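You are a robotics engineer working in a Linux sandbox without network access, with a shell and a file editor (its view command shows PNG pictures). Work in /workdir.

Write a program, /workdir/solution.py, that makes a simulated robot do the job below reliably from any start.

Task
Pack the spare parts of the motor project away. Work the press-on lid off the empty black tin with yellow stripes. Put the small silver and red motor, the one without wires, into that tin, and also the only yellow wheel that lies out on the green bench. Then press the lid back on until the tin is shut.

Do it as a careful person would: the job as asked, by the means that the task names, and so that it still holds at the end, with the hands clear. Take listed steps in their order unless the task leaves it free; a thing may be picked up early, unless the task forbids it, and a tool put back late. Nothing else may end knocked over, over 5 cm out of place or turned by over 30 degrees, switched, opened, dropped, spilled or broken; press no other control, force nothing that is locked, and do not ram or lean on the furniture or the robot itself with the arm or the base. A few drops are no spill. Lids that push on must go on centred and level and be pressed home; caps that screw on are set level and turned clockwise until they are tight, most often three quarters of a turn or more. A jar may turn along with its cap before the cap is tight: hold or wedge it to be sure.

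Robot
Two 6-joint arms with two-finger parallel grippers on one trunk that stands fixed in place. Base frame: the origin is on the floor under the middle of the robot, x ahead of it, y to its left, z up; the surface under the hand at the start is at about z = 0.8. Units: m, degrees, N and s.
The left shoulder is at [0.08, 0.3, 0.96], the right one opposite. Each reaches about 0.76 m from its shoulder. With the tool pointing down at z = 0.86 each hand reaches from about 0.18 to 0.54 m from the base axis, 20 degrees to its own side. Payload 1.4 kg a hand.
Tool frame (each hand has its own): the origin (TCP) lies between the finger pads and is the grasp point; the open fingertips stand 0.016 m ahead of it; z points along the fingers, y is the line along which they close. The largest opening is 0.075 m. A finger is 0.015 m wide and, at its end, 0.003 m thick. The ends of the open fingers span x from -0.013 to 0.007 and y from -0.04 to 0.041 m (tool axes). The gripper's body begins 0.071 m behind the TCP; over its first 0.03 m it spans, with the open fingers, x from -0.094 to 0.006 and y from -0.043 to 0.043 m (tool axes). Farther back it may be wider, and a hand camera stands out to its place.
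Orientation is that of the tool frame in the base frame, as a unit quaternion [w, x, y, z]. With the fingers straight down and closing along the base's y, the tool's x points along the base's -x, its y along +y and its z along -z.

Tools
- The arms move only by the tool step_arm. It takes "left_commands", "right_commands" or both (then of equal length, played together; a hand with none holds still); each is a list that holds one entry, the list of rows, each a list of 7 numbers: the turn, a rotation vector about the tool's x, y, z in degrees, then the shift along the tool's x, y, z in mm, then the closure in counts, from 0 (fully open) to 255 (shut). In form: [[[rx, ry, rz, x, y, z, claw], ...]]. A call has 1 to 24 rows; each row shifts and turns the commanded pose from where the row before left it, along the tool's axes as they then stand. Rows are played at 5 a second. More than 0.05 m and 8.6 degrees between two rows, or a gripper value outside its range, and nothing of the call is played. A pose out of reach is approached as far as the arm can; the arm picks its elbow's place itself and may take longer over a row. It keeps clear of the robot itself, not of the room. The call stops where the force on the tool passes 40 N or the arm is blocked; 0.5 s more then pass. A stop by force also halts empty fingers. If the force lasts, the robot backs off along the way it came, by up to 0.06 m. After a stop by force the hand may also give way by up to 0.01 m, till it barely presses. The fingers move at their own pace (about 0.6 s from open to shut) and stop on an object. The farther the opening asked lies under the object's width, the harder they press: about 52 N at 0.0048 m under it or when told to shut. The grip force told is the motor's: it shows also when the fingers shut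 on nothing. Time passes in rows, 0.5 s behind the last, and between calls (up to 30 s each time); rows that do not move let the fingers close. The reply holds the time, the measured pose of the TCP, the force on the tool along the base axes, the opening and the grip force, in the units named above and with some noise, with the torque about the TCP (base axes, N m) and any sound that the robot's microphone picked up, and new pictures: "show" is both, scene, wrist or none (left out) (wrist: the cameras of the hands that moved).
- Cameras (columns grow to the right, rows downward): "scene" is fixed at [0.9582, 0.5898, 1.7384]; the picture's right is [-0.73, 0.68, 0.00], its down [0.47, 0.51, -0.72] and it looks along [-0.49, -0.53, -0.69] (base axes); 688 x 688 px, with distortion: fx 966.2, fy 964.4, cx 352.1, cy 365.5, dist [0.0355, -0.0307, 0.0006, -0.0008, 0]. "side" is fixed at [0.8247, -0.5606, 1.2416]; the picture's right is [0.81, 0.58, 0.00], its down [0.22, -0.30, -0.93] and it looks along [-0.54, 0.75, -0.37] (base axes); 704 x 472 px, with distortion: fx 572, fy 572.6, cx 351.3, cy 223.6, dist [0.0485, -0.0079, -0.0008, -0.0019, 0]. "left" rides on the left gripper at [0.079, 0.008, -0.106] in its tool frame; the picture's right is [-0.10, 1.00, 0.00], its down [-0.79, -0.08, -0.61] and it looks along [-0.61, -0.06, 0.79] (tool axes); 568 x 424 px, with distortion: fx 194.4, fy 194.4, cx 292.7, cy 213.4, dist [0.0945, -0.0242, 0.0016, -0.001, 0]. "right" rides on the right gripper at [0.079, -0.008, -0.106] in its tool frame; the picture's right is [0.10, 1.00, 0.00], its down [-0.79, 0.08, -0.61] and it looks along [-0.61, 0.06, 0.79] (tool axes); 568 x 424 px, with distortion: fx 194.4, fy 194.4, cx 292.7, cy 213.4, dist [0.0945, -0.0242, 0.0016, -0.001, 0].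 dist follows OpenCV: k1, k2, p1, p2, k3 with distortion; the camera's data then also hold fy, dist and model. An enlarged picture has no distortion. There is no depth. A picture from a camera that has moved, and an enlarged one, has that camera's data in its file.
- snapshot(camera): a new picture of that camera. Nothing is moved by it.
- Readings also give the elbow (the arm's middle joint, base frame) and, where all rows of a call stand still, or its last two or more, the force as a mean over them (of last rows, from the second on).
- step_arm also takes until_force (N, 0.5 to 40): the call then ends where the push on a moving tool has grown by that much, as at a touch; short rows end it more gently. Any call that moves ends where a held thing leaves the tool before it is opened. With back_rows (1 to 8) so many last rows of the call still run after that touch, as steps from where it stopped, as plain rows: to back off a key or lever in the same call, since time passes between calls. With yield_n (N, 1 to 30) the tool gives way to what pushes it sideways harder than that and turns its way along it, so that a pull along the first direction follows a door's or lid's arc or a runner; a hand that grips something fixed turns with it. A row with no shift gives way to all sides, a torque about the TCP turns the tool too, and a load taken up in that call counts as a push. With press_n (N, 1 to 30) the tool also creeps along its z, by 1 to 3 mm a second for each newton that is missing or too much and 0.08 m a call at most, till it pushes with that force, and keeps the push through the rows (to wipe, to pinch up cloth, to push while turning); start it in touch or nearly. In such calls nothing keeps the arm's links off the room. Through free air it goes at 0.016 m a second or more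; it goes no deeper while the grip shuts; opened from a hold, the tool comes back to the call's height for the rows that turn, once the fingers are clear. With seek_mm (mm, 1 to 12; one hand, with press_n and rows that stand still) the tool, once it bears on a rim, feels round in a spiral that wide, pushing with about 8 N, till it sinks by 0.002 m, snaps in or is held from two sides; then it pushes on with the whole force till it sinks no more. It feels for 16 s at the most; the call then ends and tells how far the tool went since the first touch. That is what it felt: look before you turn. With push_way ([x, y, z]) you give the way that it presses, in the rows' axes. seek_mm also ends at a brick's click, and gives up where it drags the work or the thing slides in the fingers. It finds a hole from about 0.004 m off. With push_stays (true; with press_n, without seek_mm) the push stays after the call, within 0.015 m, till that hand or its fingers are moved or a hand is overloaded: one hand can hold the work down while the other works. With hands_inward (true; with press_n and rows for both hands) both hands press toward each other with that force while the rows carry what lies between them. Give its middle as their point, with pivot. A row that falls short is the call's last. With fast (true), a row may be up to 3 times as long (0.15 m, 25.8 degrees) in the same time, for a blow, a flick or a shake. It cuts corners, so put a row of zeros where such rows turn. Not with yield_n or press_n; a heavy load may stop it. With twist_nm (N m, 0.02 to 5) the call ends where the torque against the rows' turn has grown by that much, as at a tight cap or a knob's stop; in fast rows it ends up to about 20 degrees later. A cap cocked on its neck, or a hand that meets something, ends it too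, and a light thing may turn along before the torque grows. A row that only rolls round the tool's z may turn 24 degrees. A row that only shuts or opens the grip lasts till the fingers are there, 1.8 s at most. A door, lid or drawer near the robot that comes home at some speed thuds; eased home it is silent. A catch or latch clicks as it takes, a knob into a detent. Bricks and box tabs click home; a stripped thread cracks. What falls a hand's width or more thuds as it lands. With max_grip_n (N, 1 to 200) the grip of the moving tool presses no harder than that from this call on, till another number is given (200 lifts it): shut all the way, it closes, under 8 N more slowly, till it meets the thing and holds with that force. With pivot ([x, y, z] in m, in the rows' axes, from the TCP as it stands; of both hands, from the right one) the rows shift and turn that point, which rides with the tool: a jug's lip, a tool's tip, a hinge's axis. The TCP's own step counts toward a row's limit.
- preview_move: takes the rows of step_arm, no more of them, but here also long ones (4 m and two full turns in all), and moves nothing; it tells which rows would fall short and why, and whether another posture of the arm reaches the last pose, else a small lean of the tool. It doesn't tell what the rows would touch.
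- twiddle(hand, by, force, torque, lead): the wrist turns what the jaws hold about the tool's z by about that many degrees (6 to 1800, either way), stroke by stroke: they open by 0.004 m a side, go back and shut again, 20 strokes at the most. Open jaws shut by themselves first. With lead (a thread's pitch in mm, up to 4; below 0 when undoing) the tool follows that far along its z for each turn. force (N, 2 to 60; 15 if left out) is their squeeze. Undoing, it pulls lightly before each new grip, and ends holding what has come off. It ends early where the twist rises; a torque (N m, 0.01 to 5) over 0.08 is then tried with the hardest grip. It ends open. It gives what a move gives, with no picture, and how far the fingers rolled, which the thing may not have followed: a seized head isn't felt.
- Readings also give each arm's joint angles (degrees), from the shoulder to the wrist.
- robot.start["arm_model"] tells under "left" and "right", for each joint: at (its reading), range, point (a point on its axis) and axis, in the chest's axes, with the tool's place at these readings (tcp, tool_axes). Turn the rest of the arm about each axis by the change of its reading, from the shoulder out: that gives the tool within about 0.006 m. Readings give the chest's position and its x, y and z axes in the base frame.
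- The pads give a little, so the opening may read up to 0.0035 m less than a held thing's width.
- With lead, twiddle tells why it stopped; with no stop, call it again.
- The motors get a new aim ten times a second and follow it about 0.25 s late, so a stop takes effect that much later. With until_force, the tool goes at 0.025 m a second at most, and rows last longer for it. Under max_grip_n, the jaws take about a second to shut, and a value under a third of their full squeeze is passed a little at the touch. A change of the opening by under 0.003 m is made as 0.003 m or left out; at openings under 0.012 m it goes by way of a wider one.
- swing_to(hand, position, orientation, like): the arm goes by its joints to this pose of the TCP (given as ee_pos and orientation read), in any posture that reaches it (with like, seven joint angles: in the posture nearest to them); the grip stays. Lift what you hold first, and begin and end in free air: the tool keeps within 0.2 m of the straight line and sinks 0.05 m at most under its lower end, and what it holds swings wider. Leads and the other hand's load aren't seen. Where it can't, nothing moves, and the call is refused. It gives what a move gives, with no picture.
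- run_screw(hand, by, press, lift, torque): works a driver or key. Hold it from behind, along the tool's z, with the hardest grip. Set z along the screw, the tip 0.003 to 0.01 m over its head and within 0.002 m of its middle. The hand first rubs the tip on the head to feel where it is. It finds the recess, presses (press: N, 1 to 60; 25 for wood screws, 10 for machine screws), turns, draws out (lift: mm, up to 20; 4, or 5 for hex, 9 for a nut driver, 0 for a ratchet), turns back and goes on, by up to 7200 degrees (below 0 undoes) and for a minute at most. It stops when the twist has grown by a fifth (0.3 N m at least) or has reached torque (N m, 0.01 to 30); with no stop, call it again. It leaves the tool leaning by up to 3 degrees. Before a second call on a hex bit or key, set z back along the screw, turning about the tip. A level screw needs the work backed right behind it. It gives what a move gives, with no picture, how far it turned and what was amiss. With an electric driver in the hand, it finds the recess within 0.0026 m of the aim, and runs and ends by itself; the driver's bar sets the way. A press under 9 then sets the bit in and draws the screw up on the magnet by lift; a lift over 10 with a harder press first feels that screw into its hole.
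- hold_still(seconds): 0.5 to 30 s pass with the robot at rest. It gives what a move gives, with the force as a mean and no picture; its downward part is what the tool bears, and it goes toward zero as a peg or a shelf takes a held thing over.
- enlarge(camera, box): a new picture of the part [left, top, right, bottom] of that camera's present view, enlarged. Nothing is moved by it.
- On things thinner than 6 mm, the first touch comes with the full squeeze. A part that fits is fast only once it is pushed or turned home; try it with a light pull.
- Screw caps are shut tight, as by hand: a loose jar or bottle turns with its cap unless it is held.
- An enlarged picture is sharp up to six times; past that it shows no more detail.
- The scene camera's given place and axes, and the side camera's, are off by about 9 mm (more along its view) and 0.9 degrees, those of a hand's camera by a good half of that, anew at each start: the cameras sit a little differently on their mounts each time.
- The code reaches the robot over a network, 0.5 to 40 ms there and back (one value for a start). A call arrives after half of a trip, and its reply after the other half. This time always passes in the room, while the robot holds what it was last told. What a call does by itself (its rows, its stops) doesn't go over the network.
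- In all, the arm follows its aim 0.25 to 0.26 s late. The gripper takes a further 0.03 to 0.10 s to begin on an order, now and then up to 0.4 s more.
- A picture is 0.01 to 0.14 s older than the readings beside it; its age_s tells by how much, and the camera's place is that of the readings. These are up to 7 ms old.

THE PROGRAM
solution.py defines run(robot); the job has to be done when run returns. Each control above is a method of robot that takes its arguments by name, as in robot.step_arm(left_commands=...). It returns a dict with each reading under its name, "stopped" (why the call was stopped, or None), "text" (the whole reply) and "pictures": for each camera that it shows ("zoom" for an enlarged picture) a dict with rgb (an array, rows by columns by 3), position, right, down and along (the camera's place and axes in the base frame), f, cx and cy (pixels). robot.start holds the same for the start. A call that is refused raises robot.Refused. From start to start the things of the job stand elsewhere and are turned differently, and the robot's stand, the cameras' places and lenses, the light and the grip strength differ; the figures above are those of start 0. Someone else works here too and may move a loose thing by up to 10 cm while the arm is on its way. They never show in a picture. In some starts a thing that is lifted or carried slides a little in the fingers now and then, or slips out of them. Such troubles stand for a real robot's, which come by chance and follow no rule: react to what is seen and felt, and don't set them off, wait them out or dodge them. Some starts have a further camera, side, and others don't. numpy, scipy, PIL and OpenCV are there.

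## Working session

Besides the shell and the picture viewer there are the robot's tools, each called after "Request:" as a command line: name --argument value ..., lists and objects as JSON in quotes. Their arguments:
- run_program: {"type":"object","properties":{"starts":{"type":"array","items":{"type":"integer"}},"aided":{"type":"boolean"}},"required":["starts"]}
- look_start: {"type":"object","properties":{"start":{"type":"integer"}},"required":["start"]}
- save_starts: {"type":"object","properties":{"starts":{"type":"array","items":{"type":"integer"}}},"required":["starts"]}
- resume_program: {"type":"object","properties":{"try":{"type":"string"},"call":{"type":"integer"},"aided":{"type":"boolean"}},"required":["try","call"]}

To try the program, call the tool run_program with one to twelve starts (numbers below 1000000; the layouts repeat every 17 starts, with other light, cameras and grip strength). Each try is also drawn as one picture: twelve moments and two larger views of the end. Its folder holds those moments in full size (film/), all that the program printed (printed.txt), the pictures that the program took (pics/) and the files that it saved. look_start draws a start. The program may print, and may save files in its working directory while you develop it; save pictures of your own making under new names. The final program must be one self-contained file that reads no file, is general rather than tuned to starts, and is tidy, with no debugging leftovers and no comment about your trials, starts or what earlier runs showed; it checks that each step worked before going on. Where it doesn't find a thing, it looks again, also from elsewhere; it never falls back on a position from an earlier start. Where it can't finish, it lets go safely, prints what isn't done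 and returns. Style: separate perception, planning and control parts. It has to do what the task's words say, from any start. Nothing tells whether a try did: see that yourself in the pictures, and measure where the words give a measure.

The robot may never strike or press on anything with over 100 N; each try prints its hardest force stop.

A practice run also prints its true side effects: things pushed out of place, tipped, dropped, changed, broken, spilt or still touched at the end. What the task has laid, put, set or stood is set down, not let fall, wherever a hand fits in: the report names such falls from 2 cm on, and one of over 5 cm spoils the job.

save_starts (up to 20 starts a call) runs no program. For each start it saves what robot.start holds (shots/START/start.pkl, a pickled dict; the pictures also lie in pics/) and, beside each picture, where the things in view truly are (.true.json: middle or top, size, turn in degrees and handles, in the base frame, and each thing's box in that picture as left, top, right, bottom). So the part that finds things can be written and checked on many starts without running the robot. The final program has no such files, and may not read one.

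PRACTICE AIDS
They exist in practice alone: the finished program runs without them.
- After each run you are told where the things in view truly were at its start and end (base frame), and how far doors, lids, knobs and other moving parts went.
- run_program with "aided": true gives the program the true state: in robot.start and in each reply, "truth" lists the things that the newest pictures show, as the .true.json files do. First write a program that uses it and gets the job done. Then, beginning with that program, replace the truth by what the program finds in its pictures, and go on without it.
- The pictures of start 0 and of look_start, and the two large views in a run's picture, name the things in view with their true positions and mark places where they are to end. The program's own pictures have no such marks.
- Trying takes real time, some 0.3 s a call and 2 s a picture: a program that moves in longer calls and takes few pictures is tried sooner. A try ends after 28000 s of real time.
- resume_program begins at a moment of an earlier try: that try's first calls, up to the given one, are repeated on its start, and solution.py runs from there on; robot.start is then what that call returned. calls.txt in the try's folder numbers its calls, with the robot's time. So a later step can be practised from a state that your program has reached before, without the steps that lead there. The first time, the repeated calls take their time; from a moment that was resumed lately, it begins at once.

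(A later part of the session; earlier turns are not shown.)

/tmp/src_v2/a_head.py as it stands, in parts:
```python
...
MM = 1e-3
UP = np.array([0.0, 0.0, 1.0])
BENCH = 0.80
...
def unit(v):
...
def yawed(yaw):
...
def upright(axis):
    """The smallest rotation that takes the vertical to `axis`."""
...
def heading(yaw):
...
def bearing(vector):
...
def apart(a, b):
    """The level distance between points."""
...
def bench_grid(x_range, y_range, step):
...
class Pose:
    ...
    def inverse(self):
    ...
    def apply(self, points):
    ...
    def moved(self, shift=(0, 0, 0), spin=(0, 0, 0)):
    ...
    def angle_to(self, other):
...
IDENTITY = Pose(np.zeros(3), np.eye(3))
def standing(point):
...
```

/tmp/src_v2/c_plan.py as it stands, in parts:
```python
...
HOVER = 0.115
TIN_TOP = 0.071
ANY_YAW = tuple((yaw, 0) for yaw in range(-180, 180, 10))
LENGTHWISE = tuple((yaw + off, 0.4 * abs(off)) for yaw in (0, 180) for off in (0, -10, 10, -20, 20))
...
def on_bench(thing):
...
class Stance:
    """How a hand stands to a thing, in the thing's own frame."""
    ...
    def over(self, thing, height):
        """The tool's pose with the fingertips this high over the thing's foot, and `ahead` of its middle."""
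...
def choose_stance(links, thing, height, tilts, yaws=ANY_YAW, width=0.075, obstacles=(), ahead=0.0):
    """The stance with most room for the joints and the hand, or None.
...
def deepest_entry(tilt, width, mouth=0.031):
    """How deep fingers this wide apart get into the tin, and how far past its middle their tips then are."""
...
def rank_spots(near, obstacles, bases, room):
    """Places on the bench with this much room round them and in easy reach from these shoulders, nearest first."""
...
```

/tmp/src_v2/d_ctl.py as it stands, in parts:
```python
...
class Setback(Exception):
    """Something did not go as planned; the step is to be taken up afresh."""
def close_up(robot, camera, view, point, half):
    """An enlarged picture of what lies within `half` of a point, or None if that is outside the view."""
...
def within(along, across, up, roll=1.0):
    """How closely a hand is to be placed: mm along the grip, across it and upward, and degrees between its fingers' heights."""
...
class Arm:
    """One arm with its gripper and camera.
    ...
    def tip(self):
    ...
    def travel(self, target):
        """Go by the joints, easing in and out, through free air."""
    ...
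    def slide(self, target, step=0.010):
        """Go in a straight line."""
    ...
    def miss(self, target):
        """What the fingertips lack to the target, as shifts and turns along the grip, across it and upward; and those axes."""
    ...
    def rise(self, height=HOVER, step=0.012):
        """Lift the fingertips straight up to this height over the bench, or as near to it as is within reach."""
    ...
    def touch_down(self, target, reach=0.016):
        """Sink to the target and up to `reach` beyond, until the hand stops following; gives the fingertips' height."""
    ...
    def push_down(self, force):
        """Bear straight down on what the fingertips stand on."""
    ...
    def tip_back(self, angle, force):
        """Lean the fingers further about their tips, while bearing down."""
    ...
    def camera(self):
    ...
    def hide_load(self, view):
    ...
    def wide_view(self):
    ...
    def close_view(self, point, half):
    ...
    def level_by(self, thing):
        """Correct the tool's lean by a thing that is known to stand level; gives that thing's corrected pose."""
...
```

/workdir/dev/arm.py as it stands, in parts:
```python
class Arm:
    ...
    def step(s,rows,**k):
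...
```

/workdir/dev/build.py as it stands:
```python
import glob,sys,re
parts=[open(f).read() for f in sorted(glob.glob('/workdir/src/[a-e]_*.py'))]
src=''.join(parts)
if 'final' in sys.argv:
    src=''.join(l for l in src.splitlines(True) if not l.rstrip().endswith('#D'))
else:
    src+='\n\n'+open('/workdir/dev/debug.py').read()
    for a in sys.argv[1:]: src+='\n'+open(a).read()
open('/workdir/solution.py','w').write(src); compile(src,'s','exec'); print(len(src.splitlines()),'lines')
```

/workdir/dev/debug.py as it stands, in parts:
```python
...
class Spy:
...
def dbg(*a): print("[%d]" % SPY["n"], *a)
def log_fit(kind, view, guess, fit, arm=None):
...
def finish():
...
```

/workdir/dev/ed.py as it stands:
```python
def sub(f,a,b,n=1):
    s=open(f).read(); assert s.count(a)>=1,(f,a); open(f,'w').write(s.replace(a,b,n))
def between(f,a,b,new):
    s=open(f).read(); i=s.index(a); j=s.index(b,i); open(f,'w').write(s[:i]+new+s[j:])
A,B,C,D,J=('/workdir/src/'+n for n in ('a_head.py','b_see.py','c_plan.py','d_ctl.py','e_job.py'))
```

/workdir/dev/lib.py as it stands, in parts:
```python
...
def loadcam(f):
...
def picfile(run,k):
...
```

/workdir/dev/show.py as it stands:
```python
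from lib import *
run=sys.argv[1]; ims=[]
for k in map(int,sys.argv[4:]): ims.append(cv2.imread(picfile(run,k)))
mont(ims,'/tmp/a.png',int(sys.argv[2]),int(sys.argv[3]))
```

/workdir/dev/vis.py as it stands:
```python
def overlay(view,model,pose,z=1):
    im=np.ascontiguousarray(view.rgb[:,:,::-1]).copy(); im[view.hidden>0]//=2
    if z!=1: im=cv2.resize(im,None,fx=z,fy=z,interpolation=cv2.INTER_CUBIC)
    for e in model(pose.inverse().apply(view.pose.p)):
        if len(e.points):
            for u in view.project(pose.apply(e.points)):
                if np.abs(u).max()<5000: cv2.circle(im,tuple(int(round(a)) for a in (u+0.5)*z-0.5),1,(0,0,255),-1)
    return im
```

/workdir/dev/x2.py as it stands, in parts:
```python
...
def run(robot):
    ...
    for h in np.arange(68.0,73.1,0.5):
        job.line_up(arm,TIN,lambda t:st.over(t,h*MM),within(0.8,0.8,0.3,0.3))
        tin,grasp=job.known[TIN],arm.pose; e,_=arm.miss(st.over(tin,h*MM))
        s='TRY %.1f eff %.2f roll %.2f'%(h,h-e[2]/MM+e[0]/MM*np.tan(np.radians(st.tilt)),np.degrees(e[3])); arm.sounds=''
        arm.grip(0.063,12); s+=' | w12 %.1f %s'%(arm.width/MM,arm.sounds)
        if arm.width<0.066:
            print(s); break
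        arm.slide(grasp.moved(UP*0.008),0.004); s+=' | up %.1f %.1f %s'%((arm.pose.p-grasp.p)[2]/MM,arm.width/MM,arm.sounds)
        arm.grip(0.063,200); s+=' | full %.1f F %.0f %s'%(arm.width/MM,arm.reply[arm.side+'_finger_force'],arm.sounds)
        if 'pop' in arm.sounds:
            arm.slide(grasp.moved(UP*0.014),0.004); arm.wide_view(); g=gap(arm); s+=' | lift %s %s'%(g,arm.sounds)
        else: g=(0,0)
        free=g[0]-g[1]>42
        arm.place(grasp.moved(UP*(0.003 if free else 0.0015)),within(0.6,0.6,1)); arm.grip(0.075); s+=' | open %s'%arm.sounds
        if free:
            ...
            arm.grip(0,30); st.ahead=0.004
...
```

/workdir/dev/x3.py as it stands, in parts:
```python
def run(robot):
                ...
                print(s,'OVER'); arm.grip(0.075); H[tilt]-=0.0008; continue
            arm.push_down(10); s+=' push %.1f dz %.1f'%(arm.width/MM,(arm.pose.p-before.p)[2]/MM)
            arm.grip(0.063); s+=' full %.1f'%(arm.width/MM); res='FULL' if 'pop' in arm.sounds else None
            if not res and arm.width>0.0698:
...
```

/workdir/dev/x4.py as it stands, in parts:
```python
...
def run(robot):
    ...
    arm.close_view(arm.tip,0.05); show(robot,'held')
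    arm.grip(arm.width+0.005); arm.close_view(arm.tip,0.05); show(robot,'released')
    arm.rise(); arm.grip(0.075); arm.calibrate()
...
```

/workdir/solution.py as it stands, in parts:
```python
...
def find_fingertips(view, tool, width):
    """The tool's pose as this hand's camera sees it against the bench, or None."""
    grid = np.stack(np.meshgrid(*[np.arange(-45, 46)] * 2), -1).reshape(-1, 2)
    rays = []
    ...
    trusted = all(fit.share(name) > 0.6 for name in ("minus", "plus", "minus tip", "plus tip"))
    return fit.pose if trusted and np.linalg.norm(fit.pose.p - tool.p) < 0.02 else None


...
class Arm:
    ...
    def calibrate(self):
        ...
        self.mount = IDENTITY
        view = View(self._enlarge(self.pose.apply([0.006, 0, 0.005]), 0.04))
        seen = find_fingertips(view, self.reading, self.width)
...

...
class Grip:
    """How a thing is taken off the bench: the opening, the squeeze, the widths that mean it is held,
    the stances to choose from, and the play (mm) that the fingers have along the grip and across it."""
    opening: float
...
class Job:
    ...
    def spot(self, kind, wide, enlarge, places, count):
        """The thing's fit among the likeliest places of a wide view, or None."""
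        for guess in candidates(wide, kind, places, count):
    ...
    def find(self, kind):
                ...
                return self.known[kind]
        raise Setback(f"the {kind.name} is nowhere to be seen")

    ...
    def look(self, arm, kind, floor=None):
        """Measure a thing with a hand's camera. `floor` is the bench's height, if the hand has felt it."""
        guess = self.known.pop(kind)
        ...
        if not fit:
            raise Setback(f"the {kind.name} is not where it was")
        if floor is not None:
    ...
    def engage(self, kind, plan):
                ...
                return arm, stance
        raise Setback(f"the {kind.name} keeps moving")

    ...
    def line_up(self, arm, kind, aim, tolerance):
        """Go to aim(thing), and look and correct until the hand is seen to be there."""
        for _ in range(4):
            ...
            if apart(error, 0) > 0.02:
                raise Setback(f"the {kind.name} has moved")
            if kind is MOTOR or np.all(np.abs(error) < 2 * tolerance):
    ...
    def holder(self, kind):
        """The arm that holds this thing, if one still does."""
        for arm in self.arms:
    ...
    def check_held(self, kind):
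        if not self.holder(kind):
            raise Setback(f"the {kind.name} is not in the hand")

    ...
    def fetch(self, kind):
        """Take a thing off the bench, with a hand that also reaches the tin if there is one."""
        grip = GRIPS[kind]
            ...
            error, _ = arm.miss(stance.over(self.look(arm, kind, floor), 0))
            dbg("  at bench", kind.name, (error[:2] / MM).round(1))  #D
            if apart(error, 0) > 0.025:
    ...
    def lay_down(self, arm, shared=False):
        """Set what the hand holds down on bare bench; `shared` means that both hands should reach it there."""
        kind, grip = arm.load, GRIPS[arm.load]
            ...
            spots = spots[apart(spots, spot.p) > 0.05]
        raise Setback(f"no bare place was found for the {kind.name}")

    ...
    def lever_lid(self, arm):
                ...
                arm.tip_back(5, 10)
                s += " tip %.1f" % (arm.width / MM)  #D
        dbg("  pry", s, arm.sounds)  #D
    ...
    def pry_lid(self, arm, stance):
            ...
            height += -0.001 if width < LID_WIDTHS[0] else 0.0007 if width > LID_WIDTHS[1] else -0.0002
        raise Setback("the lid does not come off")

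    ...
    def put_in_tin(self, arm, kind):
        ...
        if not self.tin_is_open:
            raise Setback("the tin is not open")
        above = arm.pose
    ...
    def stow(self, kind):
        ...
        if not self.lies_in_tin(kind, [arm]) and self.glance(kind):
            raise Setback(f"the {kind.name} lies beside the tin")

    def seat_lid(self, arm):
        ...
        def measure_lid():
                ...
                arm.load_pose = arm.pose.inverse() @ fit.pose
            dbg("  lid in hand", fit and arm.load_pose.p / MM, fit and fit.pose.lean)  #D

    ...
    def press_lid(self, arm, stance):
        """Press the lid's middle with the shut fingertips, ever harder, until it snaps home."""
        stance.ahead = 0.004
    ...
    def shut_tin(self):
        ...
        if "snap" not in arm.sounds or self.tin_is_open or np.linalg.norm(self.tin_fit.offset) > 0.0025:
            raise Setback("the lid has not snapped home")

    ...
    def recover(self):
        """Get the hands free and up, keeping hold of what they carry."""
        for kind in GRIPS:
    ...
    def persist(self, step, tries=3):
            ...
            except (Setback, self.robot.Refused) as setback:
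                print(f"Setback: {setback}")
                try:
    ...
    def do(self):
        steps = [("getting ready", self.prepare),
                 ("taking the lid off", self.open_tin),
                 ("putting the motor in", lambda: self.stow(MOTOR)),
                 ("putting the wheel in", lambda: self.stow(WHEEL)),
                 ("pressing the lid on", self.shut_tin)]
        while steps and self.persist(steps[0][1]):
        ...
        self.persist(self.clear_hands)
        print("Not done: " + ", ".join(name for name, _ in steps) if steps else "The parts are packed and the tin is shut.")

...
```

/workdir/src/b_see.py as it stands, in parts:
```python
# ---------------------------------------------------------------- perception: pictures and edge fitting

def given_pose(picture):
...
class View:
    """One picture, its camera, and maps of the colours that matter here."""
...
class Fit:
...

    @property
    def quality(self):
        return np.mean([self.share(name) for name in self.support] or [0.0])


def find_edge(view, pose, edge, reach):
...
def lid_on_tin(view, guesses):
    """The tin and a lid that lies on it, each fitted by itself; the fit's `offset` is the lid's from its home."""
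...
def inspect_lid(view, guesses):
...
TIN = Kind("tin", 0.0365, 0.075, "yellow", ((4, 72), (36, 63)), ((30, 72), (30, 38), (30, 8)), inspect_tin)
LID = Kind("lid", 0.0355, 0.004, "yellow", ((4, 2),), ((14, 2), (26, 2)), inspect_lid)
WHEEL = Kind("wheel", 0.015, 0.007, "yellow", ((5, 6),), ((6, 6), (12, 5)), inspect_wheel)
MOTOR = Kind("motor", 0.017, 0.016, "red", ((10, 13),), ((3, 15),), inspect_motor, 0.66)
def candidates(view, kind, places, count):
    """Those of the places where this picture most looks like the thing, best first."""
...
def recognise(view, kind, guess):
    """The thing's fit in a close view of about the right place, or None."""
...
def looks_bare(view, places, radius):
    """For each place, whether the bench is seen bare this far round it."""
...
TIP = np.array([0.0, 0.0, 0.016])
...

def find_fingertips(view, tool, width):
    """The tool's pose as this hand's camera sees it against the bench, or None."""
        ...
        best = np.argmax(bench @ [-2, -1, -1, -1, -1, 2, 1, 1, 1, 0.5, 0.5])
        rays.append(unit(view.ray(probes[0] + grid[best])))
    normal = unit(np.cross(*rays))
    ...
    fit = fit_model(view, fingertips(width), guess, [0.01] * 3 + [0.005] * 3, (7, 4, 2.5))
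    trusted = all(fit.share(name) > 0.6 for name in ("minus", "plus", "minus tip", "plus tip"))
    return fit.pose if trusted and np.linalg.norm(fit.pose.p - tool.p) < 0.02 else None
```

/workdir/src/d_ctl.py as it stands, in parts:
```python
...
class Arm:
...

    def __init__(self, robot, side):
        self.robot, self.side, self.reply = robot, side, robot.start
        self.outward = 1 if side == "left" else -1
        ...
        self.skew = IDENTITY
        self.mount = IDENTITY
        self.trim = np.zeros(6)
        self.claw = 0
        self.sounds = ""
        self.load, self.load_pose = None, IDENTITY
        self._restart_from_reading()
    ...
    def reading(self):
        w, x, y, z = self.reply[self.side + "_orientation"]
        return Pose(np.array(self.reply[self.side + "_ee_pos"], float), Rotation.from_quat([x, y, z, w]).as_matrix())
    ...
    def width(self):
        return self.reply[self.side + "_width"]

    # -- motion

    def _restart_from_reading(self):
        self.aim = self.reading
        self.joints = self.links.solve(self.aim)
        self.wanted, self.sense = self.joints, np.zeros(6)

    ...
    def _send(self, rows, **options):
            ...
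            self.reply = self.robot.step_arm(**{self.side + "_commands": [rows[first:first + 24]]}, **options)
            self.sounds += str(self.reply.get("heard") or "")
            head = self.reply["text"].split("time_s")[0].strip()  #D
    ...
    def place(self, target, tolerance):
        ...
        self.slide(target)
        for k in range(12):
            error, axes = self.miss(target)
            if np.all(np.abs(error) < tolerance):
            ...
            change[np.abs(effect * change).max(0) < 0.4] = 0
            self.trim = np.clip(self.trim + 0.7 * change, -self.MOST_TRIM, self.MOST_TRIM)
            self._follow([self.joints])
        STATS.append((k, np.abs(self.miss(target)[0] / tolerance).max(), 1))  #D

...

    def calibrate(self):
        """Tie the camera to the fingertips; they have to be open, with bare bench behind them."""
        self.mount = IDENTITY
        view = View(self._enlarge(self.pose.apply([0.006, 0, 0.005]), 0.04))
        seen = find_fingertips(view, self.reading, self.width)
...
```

View /tmp/a.png

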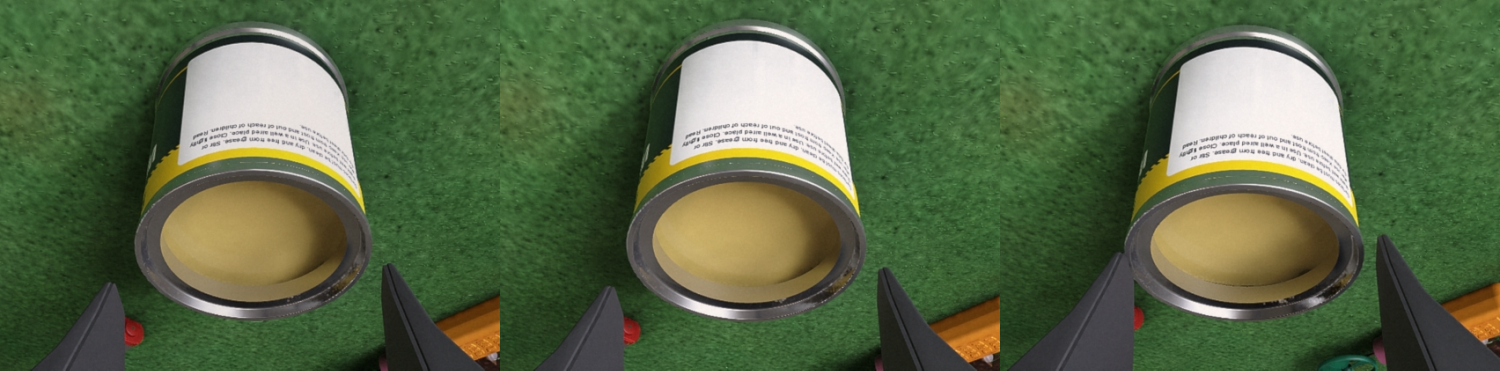

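```bash
cd /workdir; cat > src/e_job.py <<'E'
# ---------------------------------------------------------------- the job

@dataclass(frozen=True)
class Grip:
    """How a thing is taken off the bench: the opening, the squeeze, the widths that mean it is held,
    the stances to choose from, and the play (mm) that the fingers have along the grip and across it."""
    opening: float
    force: float
    widths: tuple
    tilts: tuple
    yaws: tuple
    play: tuple


GRIPS = {
    LID: Grip(0.075, 25, (0.064, 0.074), (20, 14, 26, 32), ANY_YAW, (2.5, 1.8)),
    MOTOR: Grip(0.046, 30, (0.013, 0.028), (10, 20, 0, 30, -10, 38, -20, -30), LENGTHWISE, (4.5, 4.5)),
    WHEEL: Grip(0.050, 25, (0.022, 0.033), (20, 10, 0, 30, -10, 38, -20), ANY_YAW, (2.5, 3.5)),
}
LID_WIDTHS = (0.066, 0.0698)
ENTRY_TILTS = (23, 28, 33, 38)
WORK_AREA = bench_grid((0.20, 0.70), (-0.48, 0.48), 0.003)
LOOKOUTS = ((0.42, 0.10), (0.42, 0.34), (0.32, 0.12), (0.48, 0.22))


def around(point, radius):
    return WORK_AREA[apart(WORK_AREA, point) < radius]


class Job:
    def __init__(self, robot):
        self.robot = robot
        self.arms = [Arm(robot, side, self.hear) for side in ("left", "right")]
        self.fixed_cameras = [name for name in ("scene", "side") if name in robot.start["pictures"]]
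        self.known = {}
        self.left_hand_at = {}
        self.tin_fit = None
        self.latched = True
        self.parked = set()

    # -- finding things

    def hear(self, sound):
        """The lid pops as it comes loose and snaps as it goes home."""
        if "pop" in sound or "snap" in sound:
            self.latched = sound.rfind("snap") > sound.rfind("pop")
            dbg("    heard", sound)  #D

    def spot(self, kind, wide, enlarge, places):
        """The thing's fit among the likeliest places of a wide view, or None."""
        for guess in candidates(wide, kind, places, 3):
            close = enlarge(guess.p + kind.middle, kind.bound + 0.015)
            fit = close and recognise(close, kind, guess)
            log_fit(kind, close, guess, fit)  #D
            if fit and fit.quality > kind.proof and abs(fit.pose.p[2] - BENCH) < 0.03:
                return fit
        return None

    def fixed_view(self, camera):
        return View(self.robot.snapshot(camera=camera)["pictures"][camera])

    def spot_from_afar(self, kind, camera, places):
        wide = self.fixed_view(camera)

        def enlarge(point, half):
            picture = close_up(self.robot, camera, wide, point, half)
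            return picture and View(picture)

        return self.spot(kind, wide, enlarge, places)

    def spot_by_hand(self, kind, arm, places):
        return self.spot(kind, arm.wide_view(), arm.close_view, places)

    def glance(self, kind, arms, places=WORK_AREA):
        """Look for a thing with the fixed cameras and those of these arms, as they stand."""
        fits = itertools.chain((self.spot_from_afar(kind, name, places) for name in self.fixed_cameras),
                               (self.spot_by_hand(kind, arm, places) for arm in arms))
        fit = next(filter(None, fits), None)
        return fit and self.note(kind, fit)

    def search(self, kind):
        """Look for a thing from here and then from other places; gives its pose, or None."""
        found = self.glance(kind, self.arms)
        for (x, y), arm in itertools.product(LOOKOUTS, self.arms):
            if not found:
                place = standing([x, y * arm.outward, BENCH])
                self.hover(arm, Stance(bearing(place.p - arm.links.base), 10).over(place, HOVER + 0.02))
                found = self.glance(kind, [arm])
        return found

    def find(self, kind):
        """Where a thing was last seen; it is searched for if that is not known."""
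        if kind not in self.known and not self.search(kind):
            raise Setback(f"the {kind.name} is nowhere to be seen")
        return self.known[kind]

    def note(self, kind, fit):
        if kind is TIN:
            self.tin_fit = fit
        self.left_hand_at.pop(kind, None)
        self.known[kind] = Pose(fit.pose.p, fit.pose.R if kind is MOTOR else np.eye(3))
        return self.known[kind]

    @property
    def tin_is_open(self):
        return self.tin_fit.offset is None

    def look(self, arm, kind, floor=None):
        """Measure a thing with a hand's camera. `floor` is the bench's height, if the hand has felt it."""
        guess = self.known.pop(kind)
        view = arm.close_view(guess.p + kind.middle, kind.bound + 0.012)
        if view:
            arm.hide_load(view)
        fit = view and recognise(view, kind, guess)
        log_fit(kind, view, guess, fit, arm)  #D
        fit = fit or self.spot_by_hand(kind, arm, around(guess.p, 0.16))
        if not fit:
            raise Setback(f"the {kind.name} is not where it was")
        if floor is not None:
            eye, top = arm.camera, UP * kind.height * 0.8
            sight = fit.pose.p + top - eye
            fit.pose.p = eye + sight * (floor + top[2] - eye[2]) / sight[2] - top
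        elif kind is not MOTOR:
            fit.pose = arm.level_by(fit.pose)
        return self.note(kind, fit)

    def obstacles(self, but=None):
        return [(kind, pose) for kind, pose in self.known.items() if kind is not but]

    # -- bringing a hand to a thing

    def park(self, arm):
        if arm not in self.parked:
            arm.rise()
            arm.travel(Stance(-25 * arm.outward, 0).over(standing([0.33, 0.37 * arm.outward, BENCH]), HOVER + 0.03))
            self.parked.add(arm)

    def hover(self, arm, pose):
        for other in self.arms:
            if other is not arm:
                self.park(other)
        self.parked.discard(arm)
        arm.rise()
        arm.travel(pose)

    def engage(self, kind, arms, plan):
        """Bring the best placed hand over a thing, following it if it has been moved; plan(arm, thing) gives a stance."""
        for _ in range(4):
            thing = on_bench(self.find(kind))
            options = [(arm, stance) for arm in arms for stance in [plan(arm, thing)] if stance]
            if not options:
                raise Setback(f"the {kind.name} is out of reach")
            arm, stance = max(options, key=lambda option: option[1].merit)
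            dbg("engage", kind.name, arm.side, stance.yaw, stance.tilt, round(stance.merit), thing.p * 1000)  #D
            self.hover(arm, stance.over(thing, HOVER))
            seen = self.look(arm, kind)
            if apart(seen.p, thing.p) < 0.03 and seen.angle_to(thing) < 20:
                return arm, stance
        raise Setback(f"the {kind.name} keeps moving")

    def line_up(self, arm, kind, aim, tolerance):
        """Go to aim(thing), and look and correct until the hand is seen to be there."""
        for _ in range(4):
            arm.place(aim(self.known[kind]), tolerance)
            error, _ = arm.miss(aim(self.look(arm, kind)))
            dbg("  line_up", kind.name, "h %.1f" % ((arm.tip[2] - self.known[kind].p[2]) / MM), "err", (error[:3] / MM).round(1), np.degrees(error[3:]).round(1))  #D
            if apart(error, 0) > 0.02:
                raise Setback(f"the {kind.name} has moved")
            if np.all(np.abs(error) < 2 * tolerance) or kind is MOTOR and abs(error[1]) < 0.004:
                return

    def stance_at_tin(self, arm, kind, tin):
        """How this arm would bring a thing to the tin, or None if it cannot."""
        if kind is not LID:
            return choose_stance(arm.links, tin, 0.035, ENTRY_TILTS)
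        return choose_stance(arm.links, tin, TIN_TOP, (arm.load_tilt,) if arm.load is LID else GRIPS[LID].tilts)

    def carry_to_tin(self, arm):
        kind = arm.load
        _, stance = self.engage(TIN, [arm], lambda arm, tin: self.stance_at_tin(arm, kind, tin))
        self.check_held(kind)
        if not self.tin_is_open:
            raise Setback("the tin is not open")
        return stance

    # -- taking and laying down

    def holder(self, kind):
        """The arm that holds this thing, if one still does."""
        for arm in self.arms:
            if arm.load is kind:
                low, high = GRIPS[kind].widths
                if low < arm.width < high:
                    return arm
                self.let_go_of_load(arm)
        return None

    def let_go_of_load(self, arm):
        self.left_hand_at[arm.load] = arm.tip
        arm.load = None

    def check_held(self, kind):
        if not self.holder(kind):
            raise Setback(f"the {kind.name} is not in the hand")

    def fetch(self, kind):
        """Take a thing off the bench, with a hand that also reaches the tin if there is one."""
        grip = GRIPS[kind]

        def plan(arm, thing):
            onward = self.stance_at_tin(arm, kind, tin)
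            tilts = (onward.tilt, *grip.tilts) if onward and kind is LID else grip.tilts
            stance = choose_stance(arm.links, thing, 0.002, tilts, grip.yaws, grip.opening, self.obstacles(kind))
            if stance and onward:
                stance.merit += 100
            return stance

        tin, close = self.find(TIN), within(*np.multiply(grip.play, 0.4), 2, 0.4)
        arm, stance = self.engage(kind, self.arms, plan)
        stance.ahead = 0.003 * np.sign(stance.tilt)
        arm.grip(grip.opening)
        self.line_up(arm, kind, lambda thing: stance.over(thing, 0.050), within(3, 3, 4))
        self.line_up(arm, kind, lambda thing: stance.over(thing, kind.height + 0.008), close)
        start = 0.010 if kind is MOTOR else 0.003
        for _ in range(4):
            floor = arm.touch_down(stance.over(self.known[kind], stance.heel + start), start + 0.018) - stance.heel
            dbg("  floor", "%.1f" % ((floor - self.known[kind].p[2]) / MM))  #D
            error, _ = arm.miss(stance.over(self.look(arm, kind, floor), 0))
            dbg("  at bench", kind.name, (error[:2] / MM).round(1))  #D
            if apart(error, 0) > 0.025:
                raise Setback(f"the {kind.name} has moved")
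            if np.all(np.abs(error[:2]) < np.multiply(grip.play, MM)):
                break
            arm.slide(arm.pose.moved(UP * 0.008))
            arm.place(stance.over(self.known[kind], stance.heel + 0.007), close)
            start = 0.002
        arm.grip(0, grip.force)
        arm.load, arm.load_pose = kind, arm.pose.inverse() @ self.known.pop(kind)
        dbg("  gripped", kind.name, arm.width)  #D
        self.check_held(kind)
        arm.rise()
        self.check_held(kind)
        return arm

    def lay_down(self, arm, shared=False):
        """Set what the hand holds down on bare bench; `shared` means that both hands should reach it there."""
        kind, grip = arm.load, GRIPS[arm.load]
        bases = [a.links.base for a in (self.arms if shared else [arm])]
        spots = rank_spots(arm.tip, self.obstacles(), bases, kind.radius + 0.06)
        tilts, yaws = arm.load_tilt + np.array([0, -8, 8, -16, 16]), LENGTHWISE if shared else ANY_YAW
        for _ in range(6):
            views = [arm.wide_view(), *map(self.fixed_view, self.fixed_cameras)]
            bare = np.any([looks_bare(view, spots, kind.radius + 0.03) for view in views], 0)
            dbg("  spots", len(spots), bare.sum(), "tilt", tilts[0])  #D
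            options = ((spot, choose_stance(arm.links, spot, 0.002, tilts, yaws, grip.opening, self.obstacles()))
                       for spot in map(standing, spots[np.argsort(~bare, kind="stable")][:12]))
            spot, stance = next((option for option in options if option[1]), (None, None))
            if not stance:
                break
            self.hover(arm, stance.over(spot, HOVER))
            if looks_bare(arm.wide_view(), spot.p[None], kind.radius + 0.012)[0]:
                arm.place(stance.over(spot, 0.022), within(3, 3, 3))
                floor = arm.touch_down(stance.over(spot, 0.020), 0.045) - stance.heel
                self.check_held(kind)
                laid = arm.pose @ arm.load_pose
                self.let_go_of_load(arm)
                arm.grip(grip.opening)
                self.known[kind] = Pose(np.array([*laid.p[:2], floor]), yawed(bearing(laid.R[:, 0]) * (kind is MOTOR)))
                arm.rise(0.05, 0.006)
                self.look(arm, kind)
                return
            spots = spots[apart(spots, spot.p) > 0.05]
        raise Setback(f"no bare place was found for the {kind.name}")

    def in_hand(self, kind):
        """An arm that holds the thing and reaches the tin; if need be, the thing changes hands by way of the bench."""
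        arm = self.holder(kind) or self.fetch(kind)
        if not self.stance_at_tin(arm, kind, self.find(TIN)):
            self.lay_down(arm, shared=True)
            arm = self.fetch(kind)
        return arm

    # -- opening the tin

    def engage_lid_on_tin(self):
        """Bring a hand over the lid; if that lies askew, so that the fingers close across the way it has shifted."""
        def plan(arm, tin):
            offset, yaws = np.zeros(3) if self.tin_is_open else self.tin_fit.offset, ANY_YAW
            if apart(offset, 0) > 0.004:
                yaws = [(yaw, 40 * abs(np.cross(heading(yaw), unit(offset * [1, 1, 0]))[2])) for yaw, _ in ANY_YAW]
            return choose_stance(arm.links, tin, TIN_TOP, GRIPS[LID].tilts, yaws)

        return self.engage(TIN, self.arms, plan)

    def lever_lid(self, arm):
        """Pinch the lid's edge lightly, slide the fingertips down on to the tin's rim, then squeeze and rock."""
        arm.grip(0.063, 8)
        s = "w %.1f" % (arm.width / MM)  #D
        if arm.width > LID_WIDTHS[0]:
            arm.push_down(10)
            s += " push %.1f" % (arm.width / MM)  #D
            arm.grip(0.063)
            s += " full %.1f" % (arm.width / MM)  #D
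        for angle in (5, 5, -8, -8):
            if self.latched and LID_WIDTHS[0] < arm.width < LID_WIDTHS[1]:
                arm.tip_back(angle, 10)
                s += " tip %.1f" % (arm.width / MM)  #D
        dbg("  pry", s, self.latched)  #D

    def lift_lid(self, arm, tin, lid):
        """Lift the gripped lid a little; if the tin comes along, set it down again. Tells whether the lid is off."""
        grasp = arm.pose
        arm.slide(grasp.moved(UP * 0.020), 0.004)
        carried = arm.pose @ grasp.inverse() @ tin
        view = arm.close_view(carried.p + TIN.middle, TIN.bound + 0.012)
        fit = lid_on_tin(view, [carried])
        log_fit(TIN, view, carried, fit, arm)  #D
        self.latched = fit is not None and fit.pose.p[2] > tin.p[2] + 0.006
        if self.latched:
            arm.place(grasp.moved(UP * 0.002), within(1.5, 1.5, 1.5))
        else:
            arm.load, arm.load_pose = LID, grasp.inverse() @ lid
            self.check_held(LID)
            arm.rise()
            self.look(arm, TIN)
            self.measure_held_lid(arm)
        return not self.latched

    def take_lid(self, arm, stance, pry):
        """Take the lid off the tin; one that is latched only with `pry`.

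        The grip's width tells whether the fingertips are over the lid's edge, on it, or under it on the tin.
        """
        def lid(tin):
            return tin.moved(UP * TIN_TOP + (0 if self.tin_is_open else self.tin_fit.offset * [1, 1, 0]))

        def aim(tin):
            return stance.over(lid(tin), height - TIN_TOP + stance.ahead * np.tan(np.radians(stance.tilt)))

        stance.ahead, yaw = 0.0035, stance.yaw
        arm.grip(0.075)
        for height, tolerance in ((0.094, within(2, 2, 3)), (0.081, within(1, 0.7, 1.5, 0.5))):
            self.line_up(arm, TIN, aim, tolerance)
        height = 0.0704
        for attempt in range(1, 13):
            if self.tin_is_open or self.latched and not pry:
                return
            self.line_up(arm, TIN, aim, within(0.8, 0.8, 0.4, 0.3))
            tin, before = self.known[TIN], arm.pose
            dbg("  pry h %.1f latched %s offset" % (height / MM, self.latched), self.tin_fit.offset is not None and self.tin_fit.offset / MM)  #D
            with contextlib.suppress(Setback):
                if self.latched:
                    self.lever_lid(arm)
                else:
                    arm.grip(0, GRIPS[LID].force)
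            width = arm.width
            unheard = attempt % 4 == 0 and width < LID_WIDTHS[1]
            if width > LID_WIDTHS[0] and (unheard or not self.latched) and self.lift_lid(arm, tin, lid(tin)):
                return
            arm.grip(0.075)
            arm.slide(before.moved(UP * 0.008))
            height += -0.001 if width < LID_WIDTHS[0] else 0.0006 if width > LID_WIDTHS[1] else -0.0001
            stance.yaw = yaw + (0, 8, -8)[attempt % 3]
            self.look(arm, TIN)
        raise Setback("the lid does not come off")

    def measure_held_lid(self, arm):
        self.check_held(LID)
        guess = arm.pose @ arm.load_pose
        view = arm.close_view(guess.p, 0.045)
        fit = inspect_lid(view, [guess])
        log_fit(LID, view, guess, fit, arm)  #D
        if fit:
            arm.load_pose = arm.pose.inverse() @ fit.pose
        dbg("  lid in hand", fit and arm.load_pose.p / MM, fit and round(fit.pose.lean, 1), round(arm.load_tilt))  #D

    def open_tin(self):
        if not self.holder(LID):
            arm, stance = self.engage_lid_on_tin()
            if not self.tin_is_open:
                self.take_lid(arm, stance, pry=True)
        if self.holder(LID):
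            self.lay_down(self.holder(LID))

    # -- filling the tin

    def put_in_tin(self, arm, kind):
        """Reach as deep into the tin as the fingers fit, and open them there."""
        stance = self.carry_to_tin(arm)
        opening = arm.width + 0.005
        depth, stance.ahead = deepest_entry(stance.tilt, opening)
        self.line_up(arm, TIN, lambda tin: stance.over(tin, TIN_TOP + 0.014), within(1.5, 1.5, 3))
        above = arm.pose
        for share in (0.4, 1.0):
            arm.place(stance.over(self.known[TIN], TIN_TOP - share * depth), within(1.5, 1.5, 2))
        dbg("  in tin", stance.tilt, "%.0f" % (depth / MM), arm.miss(stance.over(self.known[TIN], TIN_TOP - depth))[0][:3] / MM, arm.width)  #D
        self.check_held(kind)
        self.let_go_of_load(arm)
        arm.grip(opening)
        arm.grip(opening - 0.004)
        dbg("  released", arm.width, arm.reply[arm.side + "_finger_force"])  #D
        arm.slide(above, 0.006)
        arm.rise()
        arm.grip(0.075)

    def stow(self, kind):
        """What lies in the tin cannot be seen: a thing is in it if it left the hand there and is not on the bench."""
        tin = self.find(TIN)
        if not self.holder(kind) and kind in self.left_hand_at and apart(self.left_hand_at[kind], tin.p) < 0.06:
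            if not self.search(kind):
                return
        arm = self.in_hand(kind)
        self.put_in_tin(arm, kind)
        if self.glance(kind, [arm], around(self.known[TIN].p, 0.12)):
            raise Setback(f"the {kind.name} lies beside the tin")

    # -- shutting the tin

    def seat_lid(self, arm):
        """Lay the held lid on the tin, centred and level; gives the stance that the hand had."""
        def aim(gap):
            def pose(tin):
                lid = stance.over(tin, TIN_TOP) @ arm.load_pose
                return Pose(tin.p + UP * (TIN_TOP + gap), upright(lid.axis).T @ lid.R) @ arm.load_pose.inverse()
            return pose

        self.measure_held_lid(arm)
        stance = self.carry_to_tin(arm)
        self.measure_held_lid(arm)
        self.line_up(arm, TIN, aim(0.030), within(1.5, 1.5, 3))
        self.line_up(arm, TIN, aim(0.012), within(0.6, 0.6, 1.5, 0.5))
        self.measure_held_lid(arm)
        tin = self.known[TIN]
        target = aim(0.005)(tin)
        for _ in range(4):
            arm.place(target, within(0.4, 0.4, 0.8, 0.5))
            view = arm.close_view(tin.p + TIN.middle, TIN.bound + 0.012)
            fit = lid_on_tin(view, [tin])
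            log_fit(TIN, view, tin, fit, arm)  #D
            dbg("  seat offset", fit and fit.offset / MM)  #D
            if not fit or apart(fit.offset, 0) < 0.0008 and fit.offset[2] < 0.0045:
                break
            target = target.moved(arm.tip - target.apply(TIP) + UP * 0.003 - fit.offset)
        self.check_held(LID)
        self.let_go_of_load(arm)
        arm.grip(0.075)
        arm.rise(TIN_TOP + 0.025, 0.005)
        return stance

    def press_lid(self, arm, stance):
        """Press the lid's middle with the shut fingertips, ever harder, until it snaps home."""
        stance.ahead = 0.004
        arm.grip(0, 30)
        for height in (0.014, 0.0075):
            arm.place(stance.over(self.known[TIN], TIN_TOP + height), within(1, 1, 1))
        with contextlib.suppress(Setback):
            for force in (5, 12, 18, 24, 30, 34, 38):
                if not self.latched:
                    arm.push_down(force)
                    dbg("  press", force, (arm.tip - self.known[TIN].p) / MM)  #D
            arm.push_down(0)
        arm.rise(TIN_TOP + 0.03)
        arm.grip(0.075)

    def lid_is_within(self, arm, shift, lift):
        """Look whether the lid lies this close to its home."""
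        self.look(arm, TIN)
        dbg("  lid offset", self.tin_fit.offset is not None and self.tin_fit.offset / MM)  #D
        return not self.tin_is_open and apart(self.tin_fit.offset, 0) < shift and self.tin_fit.offset[2] < lift

    def shut_tin(self):
        self.find(TIN)
        if not self.holder(LID) and not self.tin_is_open:
            arm, stance = self.engage_lid_on_tin()
            if not self.latched:
                self.take_lid(arm, stance, pry=False)
        if self.holder(LID) or self.tin_is_open:
            self.latched = False
            arm = self.in_hand(LID)
            stance = self.seat_lid(arm)
            if not self.lid_is_within(arm, 0.002, 0.005):
                raise Setback("the lid does not lie centred")
            self.press_lid(arm, stance)
        if not (self.lid_is_within(arm, 0.002, 0.002) and self.latched):
            self.latched = False
            raise Setback("the lid has not snapped home")

    # -- the course of the job

    def prepare(self):
        for arm in self.arms:
            for _ in range(4):
                if not arm.calibrated and not arm.calibrate():
                    arm.travel(arm.pose.moved([0.02, 0, 0.02]))
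        for arm in self.arms:
            self.park(arm)
        for arm in self.arms:
            if not arm.calibrated and not arm.calibrate():
                raise Setback(f"the {arm.side} camera does not see its fingertips")
        for kind in (TIN, MOTOR, WHEEL):
            self.glance(kind, self.arms)

    def recover(self):
        """Get the hands free and up, keeping hold of what they carry."""
        for kind in GRIPS:
            self.holder(kind)
        self.known.pop(TIN, None)
        for arm in self.arms:
            if arm.load is None and arm.width > 0.06:
                arm.grip(0.075)
            arm.rise()
            if arm.load is None:
                arm.grip(0.075)

    def persist(self, step, tries=7):
        for _ in range(tries):
            try:
                step()
                return True
            except (Setback, self.robot.Refused) as setback:
                print(f"Setback: {setback}")
                with contextlib.suppress(Setback, self.robot.Refused):
                    self.recover()
        return False

    def clear_hands(self):
        for arm in self.arms:
            if arm.load and self.holder(arm.load):
                self.lay_down(arm)
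            self.park(arm)

    def do(self):
        steps = [("getting ready", self.prepare),
                 ("taking the lid off", self.open_tin),
                 ("putting the motor in", lambda: self.stow(MOTOR)),
                 ("putting the wheel in", lambda: self.stow(WHEEL)),
                 ("pressing the lid on", self.shut_tin)]
        while steps and self.persist(steps[0][1]):
            dbg("DONE", steps[0][0])  #D
            steps.pop(0)
        self.persist(self.clear_hands)
        print("Not done: " + ", ".join(name for name, _ in steps) if steps else "The parts are packed and the tin is shut.")


def run(robot):
    robot = Spy(robot)  #D
    Job(robot).do()
    finish()  #D
E
PYTHONPATH=dev python3 - <<'E'
from ed import *
sub(D,'def __init__(self, robot, side):\n        self.robot, self.side, self.reply = robot, side, robot.start','def __init__(self, robot, side, hear):\n        self.robot, self.side, self.hear, self.reply = robot, side, hear, robot.start')
sub(D,'        self.sounds = ""\n','')
sub(D,'self.sounds += str(self.reply.get("heard") or "")','self.hear(str(self.reply.get("heard") or ""))')
sub(D,'''        return self.reply[self.side + "_width"]
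''','''        return self.reply[self.side + "_width"]

    @property
    def load_tilt(self):
        """The fingers' tilt at which the load is level."""
        x, _, z = self.load_pose.axis
        return np.degrees(np.arctan2(-x, -z))
''')
sub(D,'''    def calibrate(self):''','''    @property
    def calibrated(self):
        return self.mount is not IDENTITY

    def calibrate(self):''')
sub(D,'''        self.mount = IDENTITY
        view = View(self._enlarge''','''        view = View(self._enlarge''')
sub(D,'''        for k in range(12):
            error''','''        for gain in (0.7,) * 6 + (0.4,) * 6:
            error''')
sub(D,'self.trim + 0.7 * change','self.trim + gain * change')
sub(D,'STATS.append((k, ','STATS.append((gain, ')
E
cd dev; python3 - <<'E'
from lib import *
for t in (-10,20,33):
    p=Stance(40,t).over(standing([0.4,0,0.8]),0.0); lp=p.inverse()@standing([0.4,0,0.8]); x,_,z=lp.axis; print(t,np.degrees(np.arctan2(-x,-z)))
E
head -12 ../runs/031_start2/printed.txt;  python3 show.py 031_start2 4 400 3 4 5 6 7
```

```text
-10 -10.0
20 20.0
33 33.0
[3] calibrate left [ 2.8  5.1 -0.1] [-0.05  0.04 -0.58]
[4] calibrate right False [0. 0. 0.]
[6] calibrate right False [0. 0. 0.]
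[8] calibrate right False [0. 0. 0.]
[10] calibrate right [-7.4  2.6  6.4] [-0.03  0.    0.03]
[15]     see tin #9 [464.6 170.2 808.3] lean 0.6 rim 97 band 100 foot 96 flank 65 dot 100
[17]     see motor #11 [458.  -95.8 795.7] lean 0.0 cap 80 top 94 alone 94
[19]     see wheel #13 [376.2 214.6 792.9] lean 0.6 dish 100 tyre 100 tread 100
[19] DONE getting ready
[19] engage tin left Stance(yaw=-20, tilt=20, ahead=0.0, merit=np.float64(45.99780897223685)) [0.46 0.17 0.8 ]
[21]     see tin #14 [466.2 167.1 804.1] lean 2.9 rim 94 band 100 foot 81 flank 60 dot 100
[24]     see tin #15 [466.5 175.2 804.3] lean 0.1 rim 93 band 100 foot 81 flank 59 lid 93 dot 100
```

View /tmp/a.png

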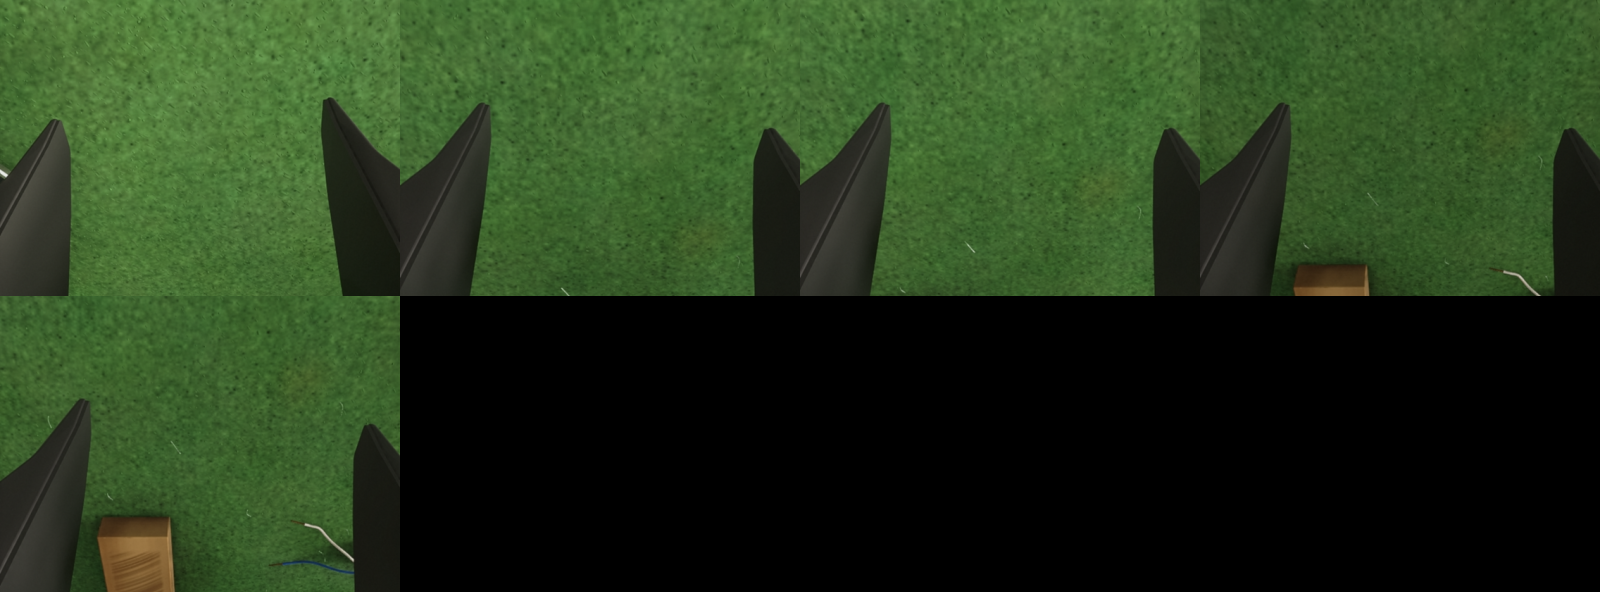

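```bash
cd /workdir/dev; cat t_fing2.py | head -30; cat > t_c.py <<'E'
from lib import *
import lib
src=open('/workdir/src/b_see.py').read()
i=src.index('def find_fingertips'); f=src[i:].replace("        rays.append(","        print(grid[best],end=' ')\n        rays.append(").replace("    trusted =","    print({k:round(fit.share(k),2) for k in fit.support},(fit.pose.p-tool.p)*1000)\n    trusted =")
exec(f)
run='031_start2'
for k in (3,4,5,6,7):
    c=loadcam(picfile(run,k)); v=View(c)
    side='left' if k==3 else 'right'
    w=loadcam(picfile(run,1 if k==3 else 2)); st=pickle.load(open('/workdir/shots/2/start.pkl','rb'))
    q=st[side+'_orientation']; tool=Pose(np.array(st[side+'_ee_pos']),Rotation.from_quat([*q[1:],q[0]]).as_matrix())
    eye=tool.inverse()@given_pose(w)
    find_fingertips(v,v.pose@eye.inverse(),0.0749)
E
python3 t_c.py; grep -h "calibrate" ../runs/0[23]*/printed.txt | sort | uniq | head -50
```

```text
import pickle
for f in ('p0','p1','p2'): exec(open(f'/workdir/dev/{f}.py').read())
np.set_printoptions(precision=2,suppress=True)
D=[]
for s in (0,3,6,7,13,14):
    d=pickle.load(open(f'/workdir/runs/007_start{s}/data.pkl','rb'))
    for x in d['shots']:
        if x['tag'][0]=='f':
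            v=View(x['zoom']); tool=Pose(*x['pose']); f=find_fingertips(v,tool,x['w'])
            if f is None: print(s,x['h'],None); continue
            e=tool.inverse()@f.pose
            print(s,x['h'],x['w'],e.p*1000,np.degrees(turn_vector(e.R)),[round(f.share(k),2) for k in f.support])
            D.append(e.p*1000)
print(np.mean(D[::2],0),np.mean(D[1::2],0))
[-16 -27] [-11 -24] {'minus': np.float64(1.0), 'minus tip': np.float64(1.0), 'plus': np.float64(1.0), 'plus tip': np.float64(1.0)} [-4.453 -2.344 -3.24 ]
[ 31 -17] [ 45 -21] {'minus': np.float64(1.0), 'minus tip': np.float64(1.0), 'plus': np.float64(0.95), 'plus tip': np.float64(0.0)} [-6.196  6.604  1.492]
[ 31 -16] [ 45 -21] {'minus': np.float64(1.0), 'minus tip': np.float64(1.0), 'plus': np.float64(0.9), 'plus tip': np.float64(0.0)} [-6.124  6.543  1.164]
[ 30 -16] [ 45 -21] {'minus': np.float64(1.0), 'minus tip': np.float64(1.0), 'plus': np.float64(0.9), 'plus tip': np.float64(0.0)} [-6.015  6.575  0.949]
[ 30 -17] [ 45 -21] {'minus': np.float64(1.0), 'minus tip': np.float64(1.0), 'plus': np.float64(0.95), 'plus tip': np.float64(0.0)} [-6.152  6.581  1.453]
[10] calibrate right False [0. 0. 0.]
[10] calibrate right [-7.4  2.6  6.4] [-0.03  0.    0.03]
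[12] calibrate left [ 2.9  5.2 -0. ] [-0.02  0.05 -0.44]
[3] calibrate left [ 2.8  5.1 -0.1] [-0.05  0.04 -0.58]
[3] calibrate left [ 3.6 -1.8 -0. ] [ 0.03  0.02 -0.21]
[3] calibrate left [ 4.  -1.8 -7.9] [-0.01  0.08 -0.44]
[3] calibrate left [ 4.  -1.8 -7.9] [-0.01  0.09 -0.44]
[3] calibrate left [ 4.8 -2.3  8.2] [-0.01  0.08 -0.59]
[3] calibrate left [ 5.5 -5.6 -5.1] [-0.05  0.05 -1.17]
[3] calibrate left [-0.5 -2.6  5.7] [-0.03  0.05 -0.24]
[3] calibrate left [-0.9 -1.  -0.9] [ 0.    0.1  -0.66]
[3] calibrate left [-0.9 -1.  -0.9] [-0.    0.1  -0.66]
[3] calibrate left [-4.4  3.5 -1.3] [ 0.02  0.03 -0.09]
[3] calibrate left [-4.4  3.5 -1.3] [ 0.03  0.03 -0.09]
[4] calibrate right False [0. 0. 0.]
[4] calibrate right [ 2.7 -6.2  3.5] [-0.03  0.04 -0.16]
[4] calibrate right [ 5.9  1.6 -8.5] [ 0.02  0.09 -0.43]
[4] calibrate right [-2.   2.3 -2.8] [-0.04 -0.01  0.08]
[4] calibrate right [-3.4  1.5  2.7] [-0.04 -0.06  0.42]
[4] calibrate right [-7.7 -1.6  0.7] [-0.02  0.05 -0.1 ]
[4] calibrate right [4.  0.4 6.1] [ 0.    0.04 -0.43]
[4] calibrate right [4.  0.4 6.1] [-0.    0.04 -0.43]
[6] calibrate right False [0. 0. 0.]
[8] calibrate right False [0. 0. 0.]
```

```bash
cd /workdir; PYTHONPATH=dev python3 - <<'E'
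from ed import *
sub(B,'np.arange(-45, 46)','np.arange(-85, 86)')
sub(B,'np.linalg.norm(fit.pose.p - tool.p) < 0.02 else','np.linalg.norm(fit.pose.p - tool.p) < 0.025 else')
sub(D,'self.pose.apply([0.006, 0, 0.005]), 0.04))','self.pose.apply([0.006, 0, 0.005]), 0.046))')
E
python3 dev/build.py; python3 -m pyflakes solution.py 2>/dev/null | head
```

```text
1565 lines
```

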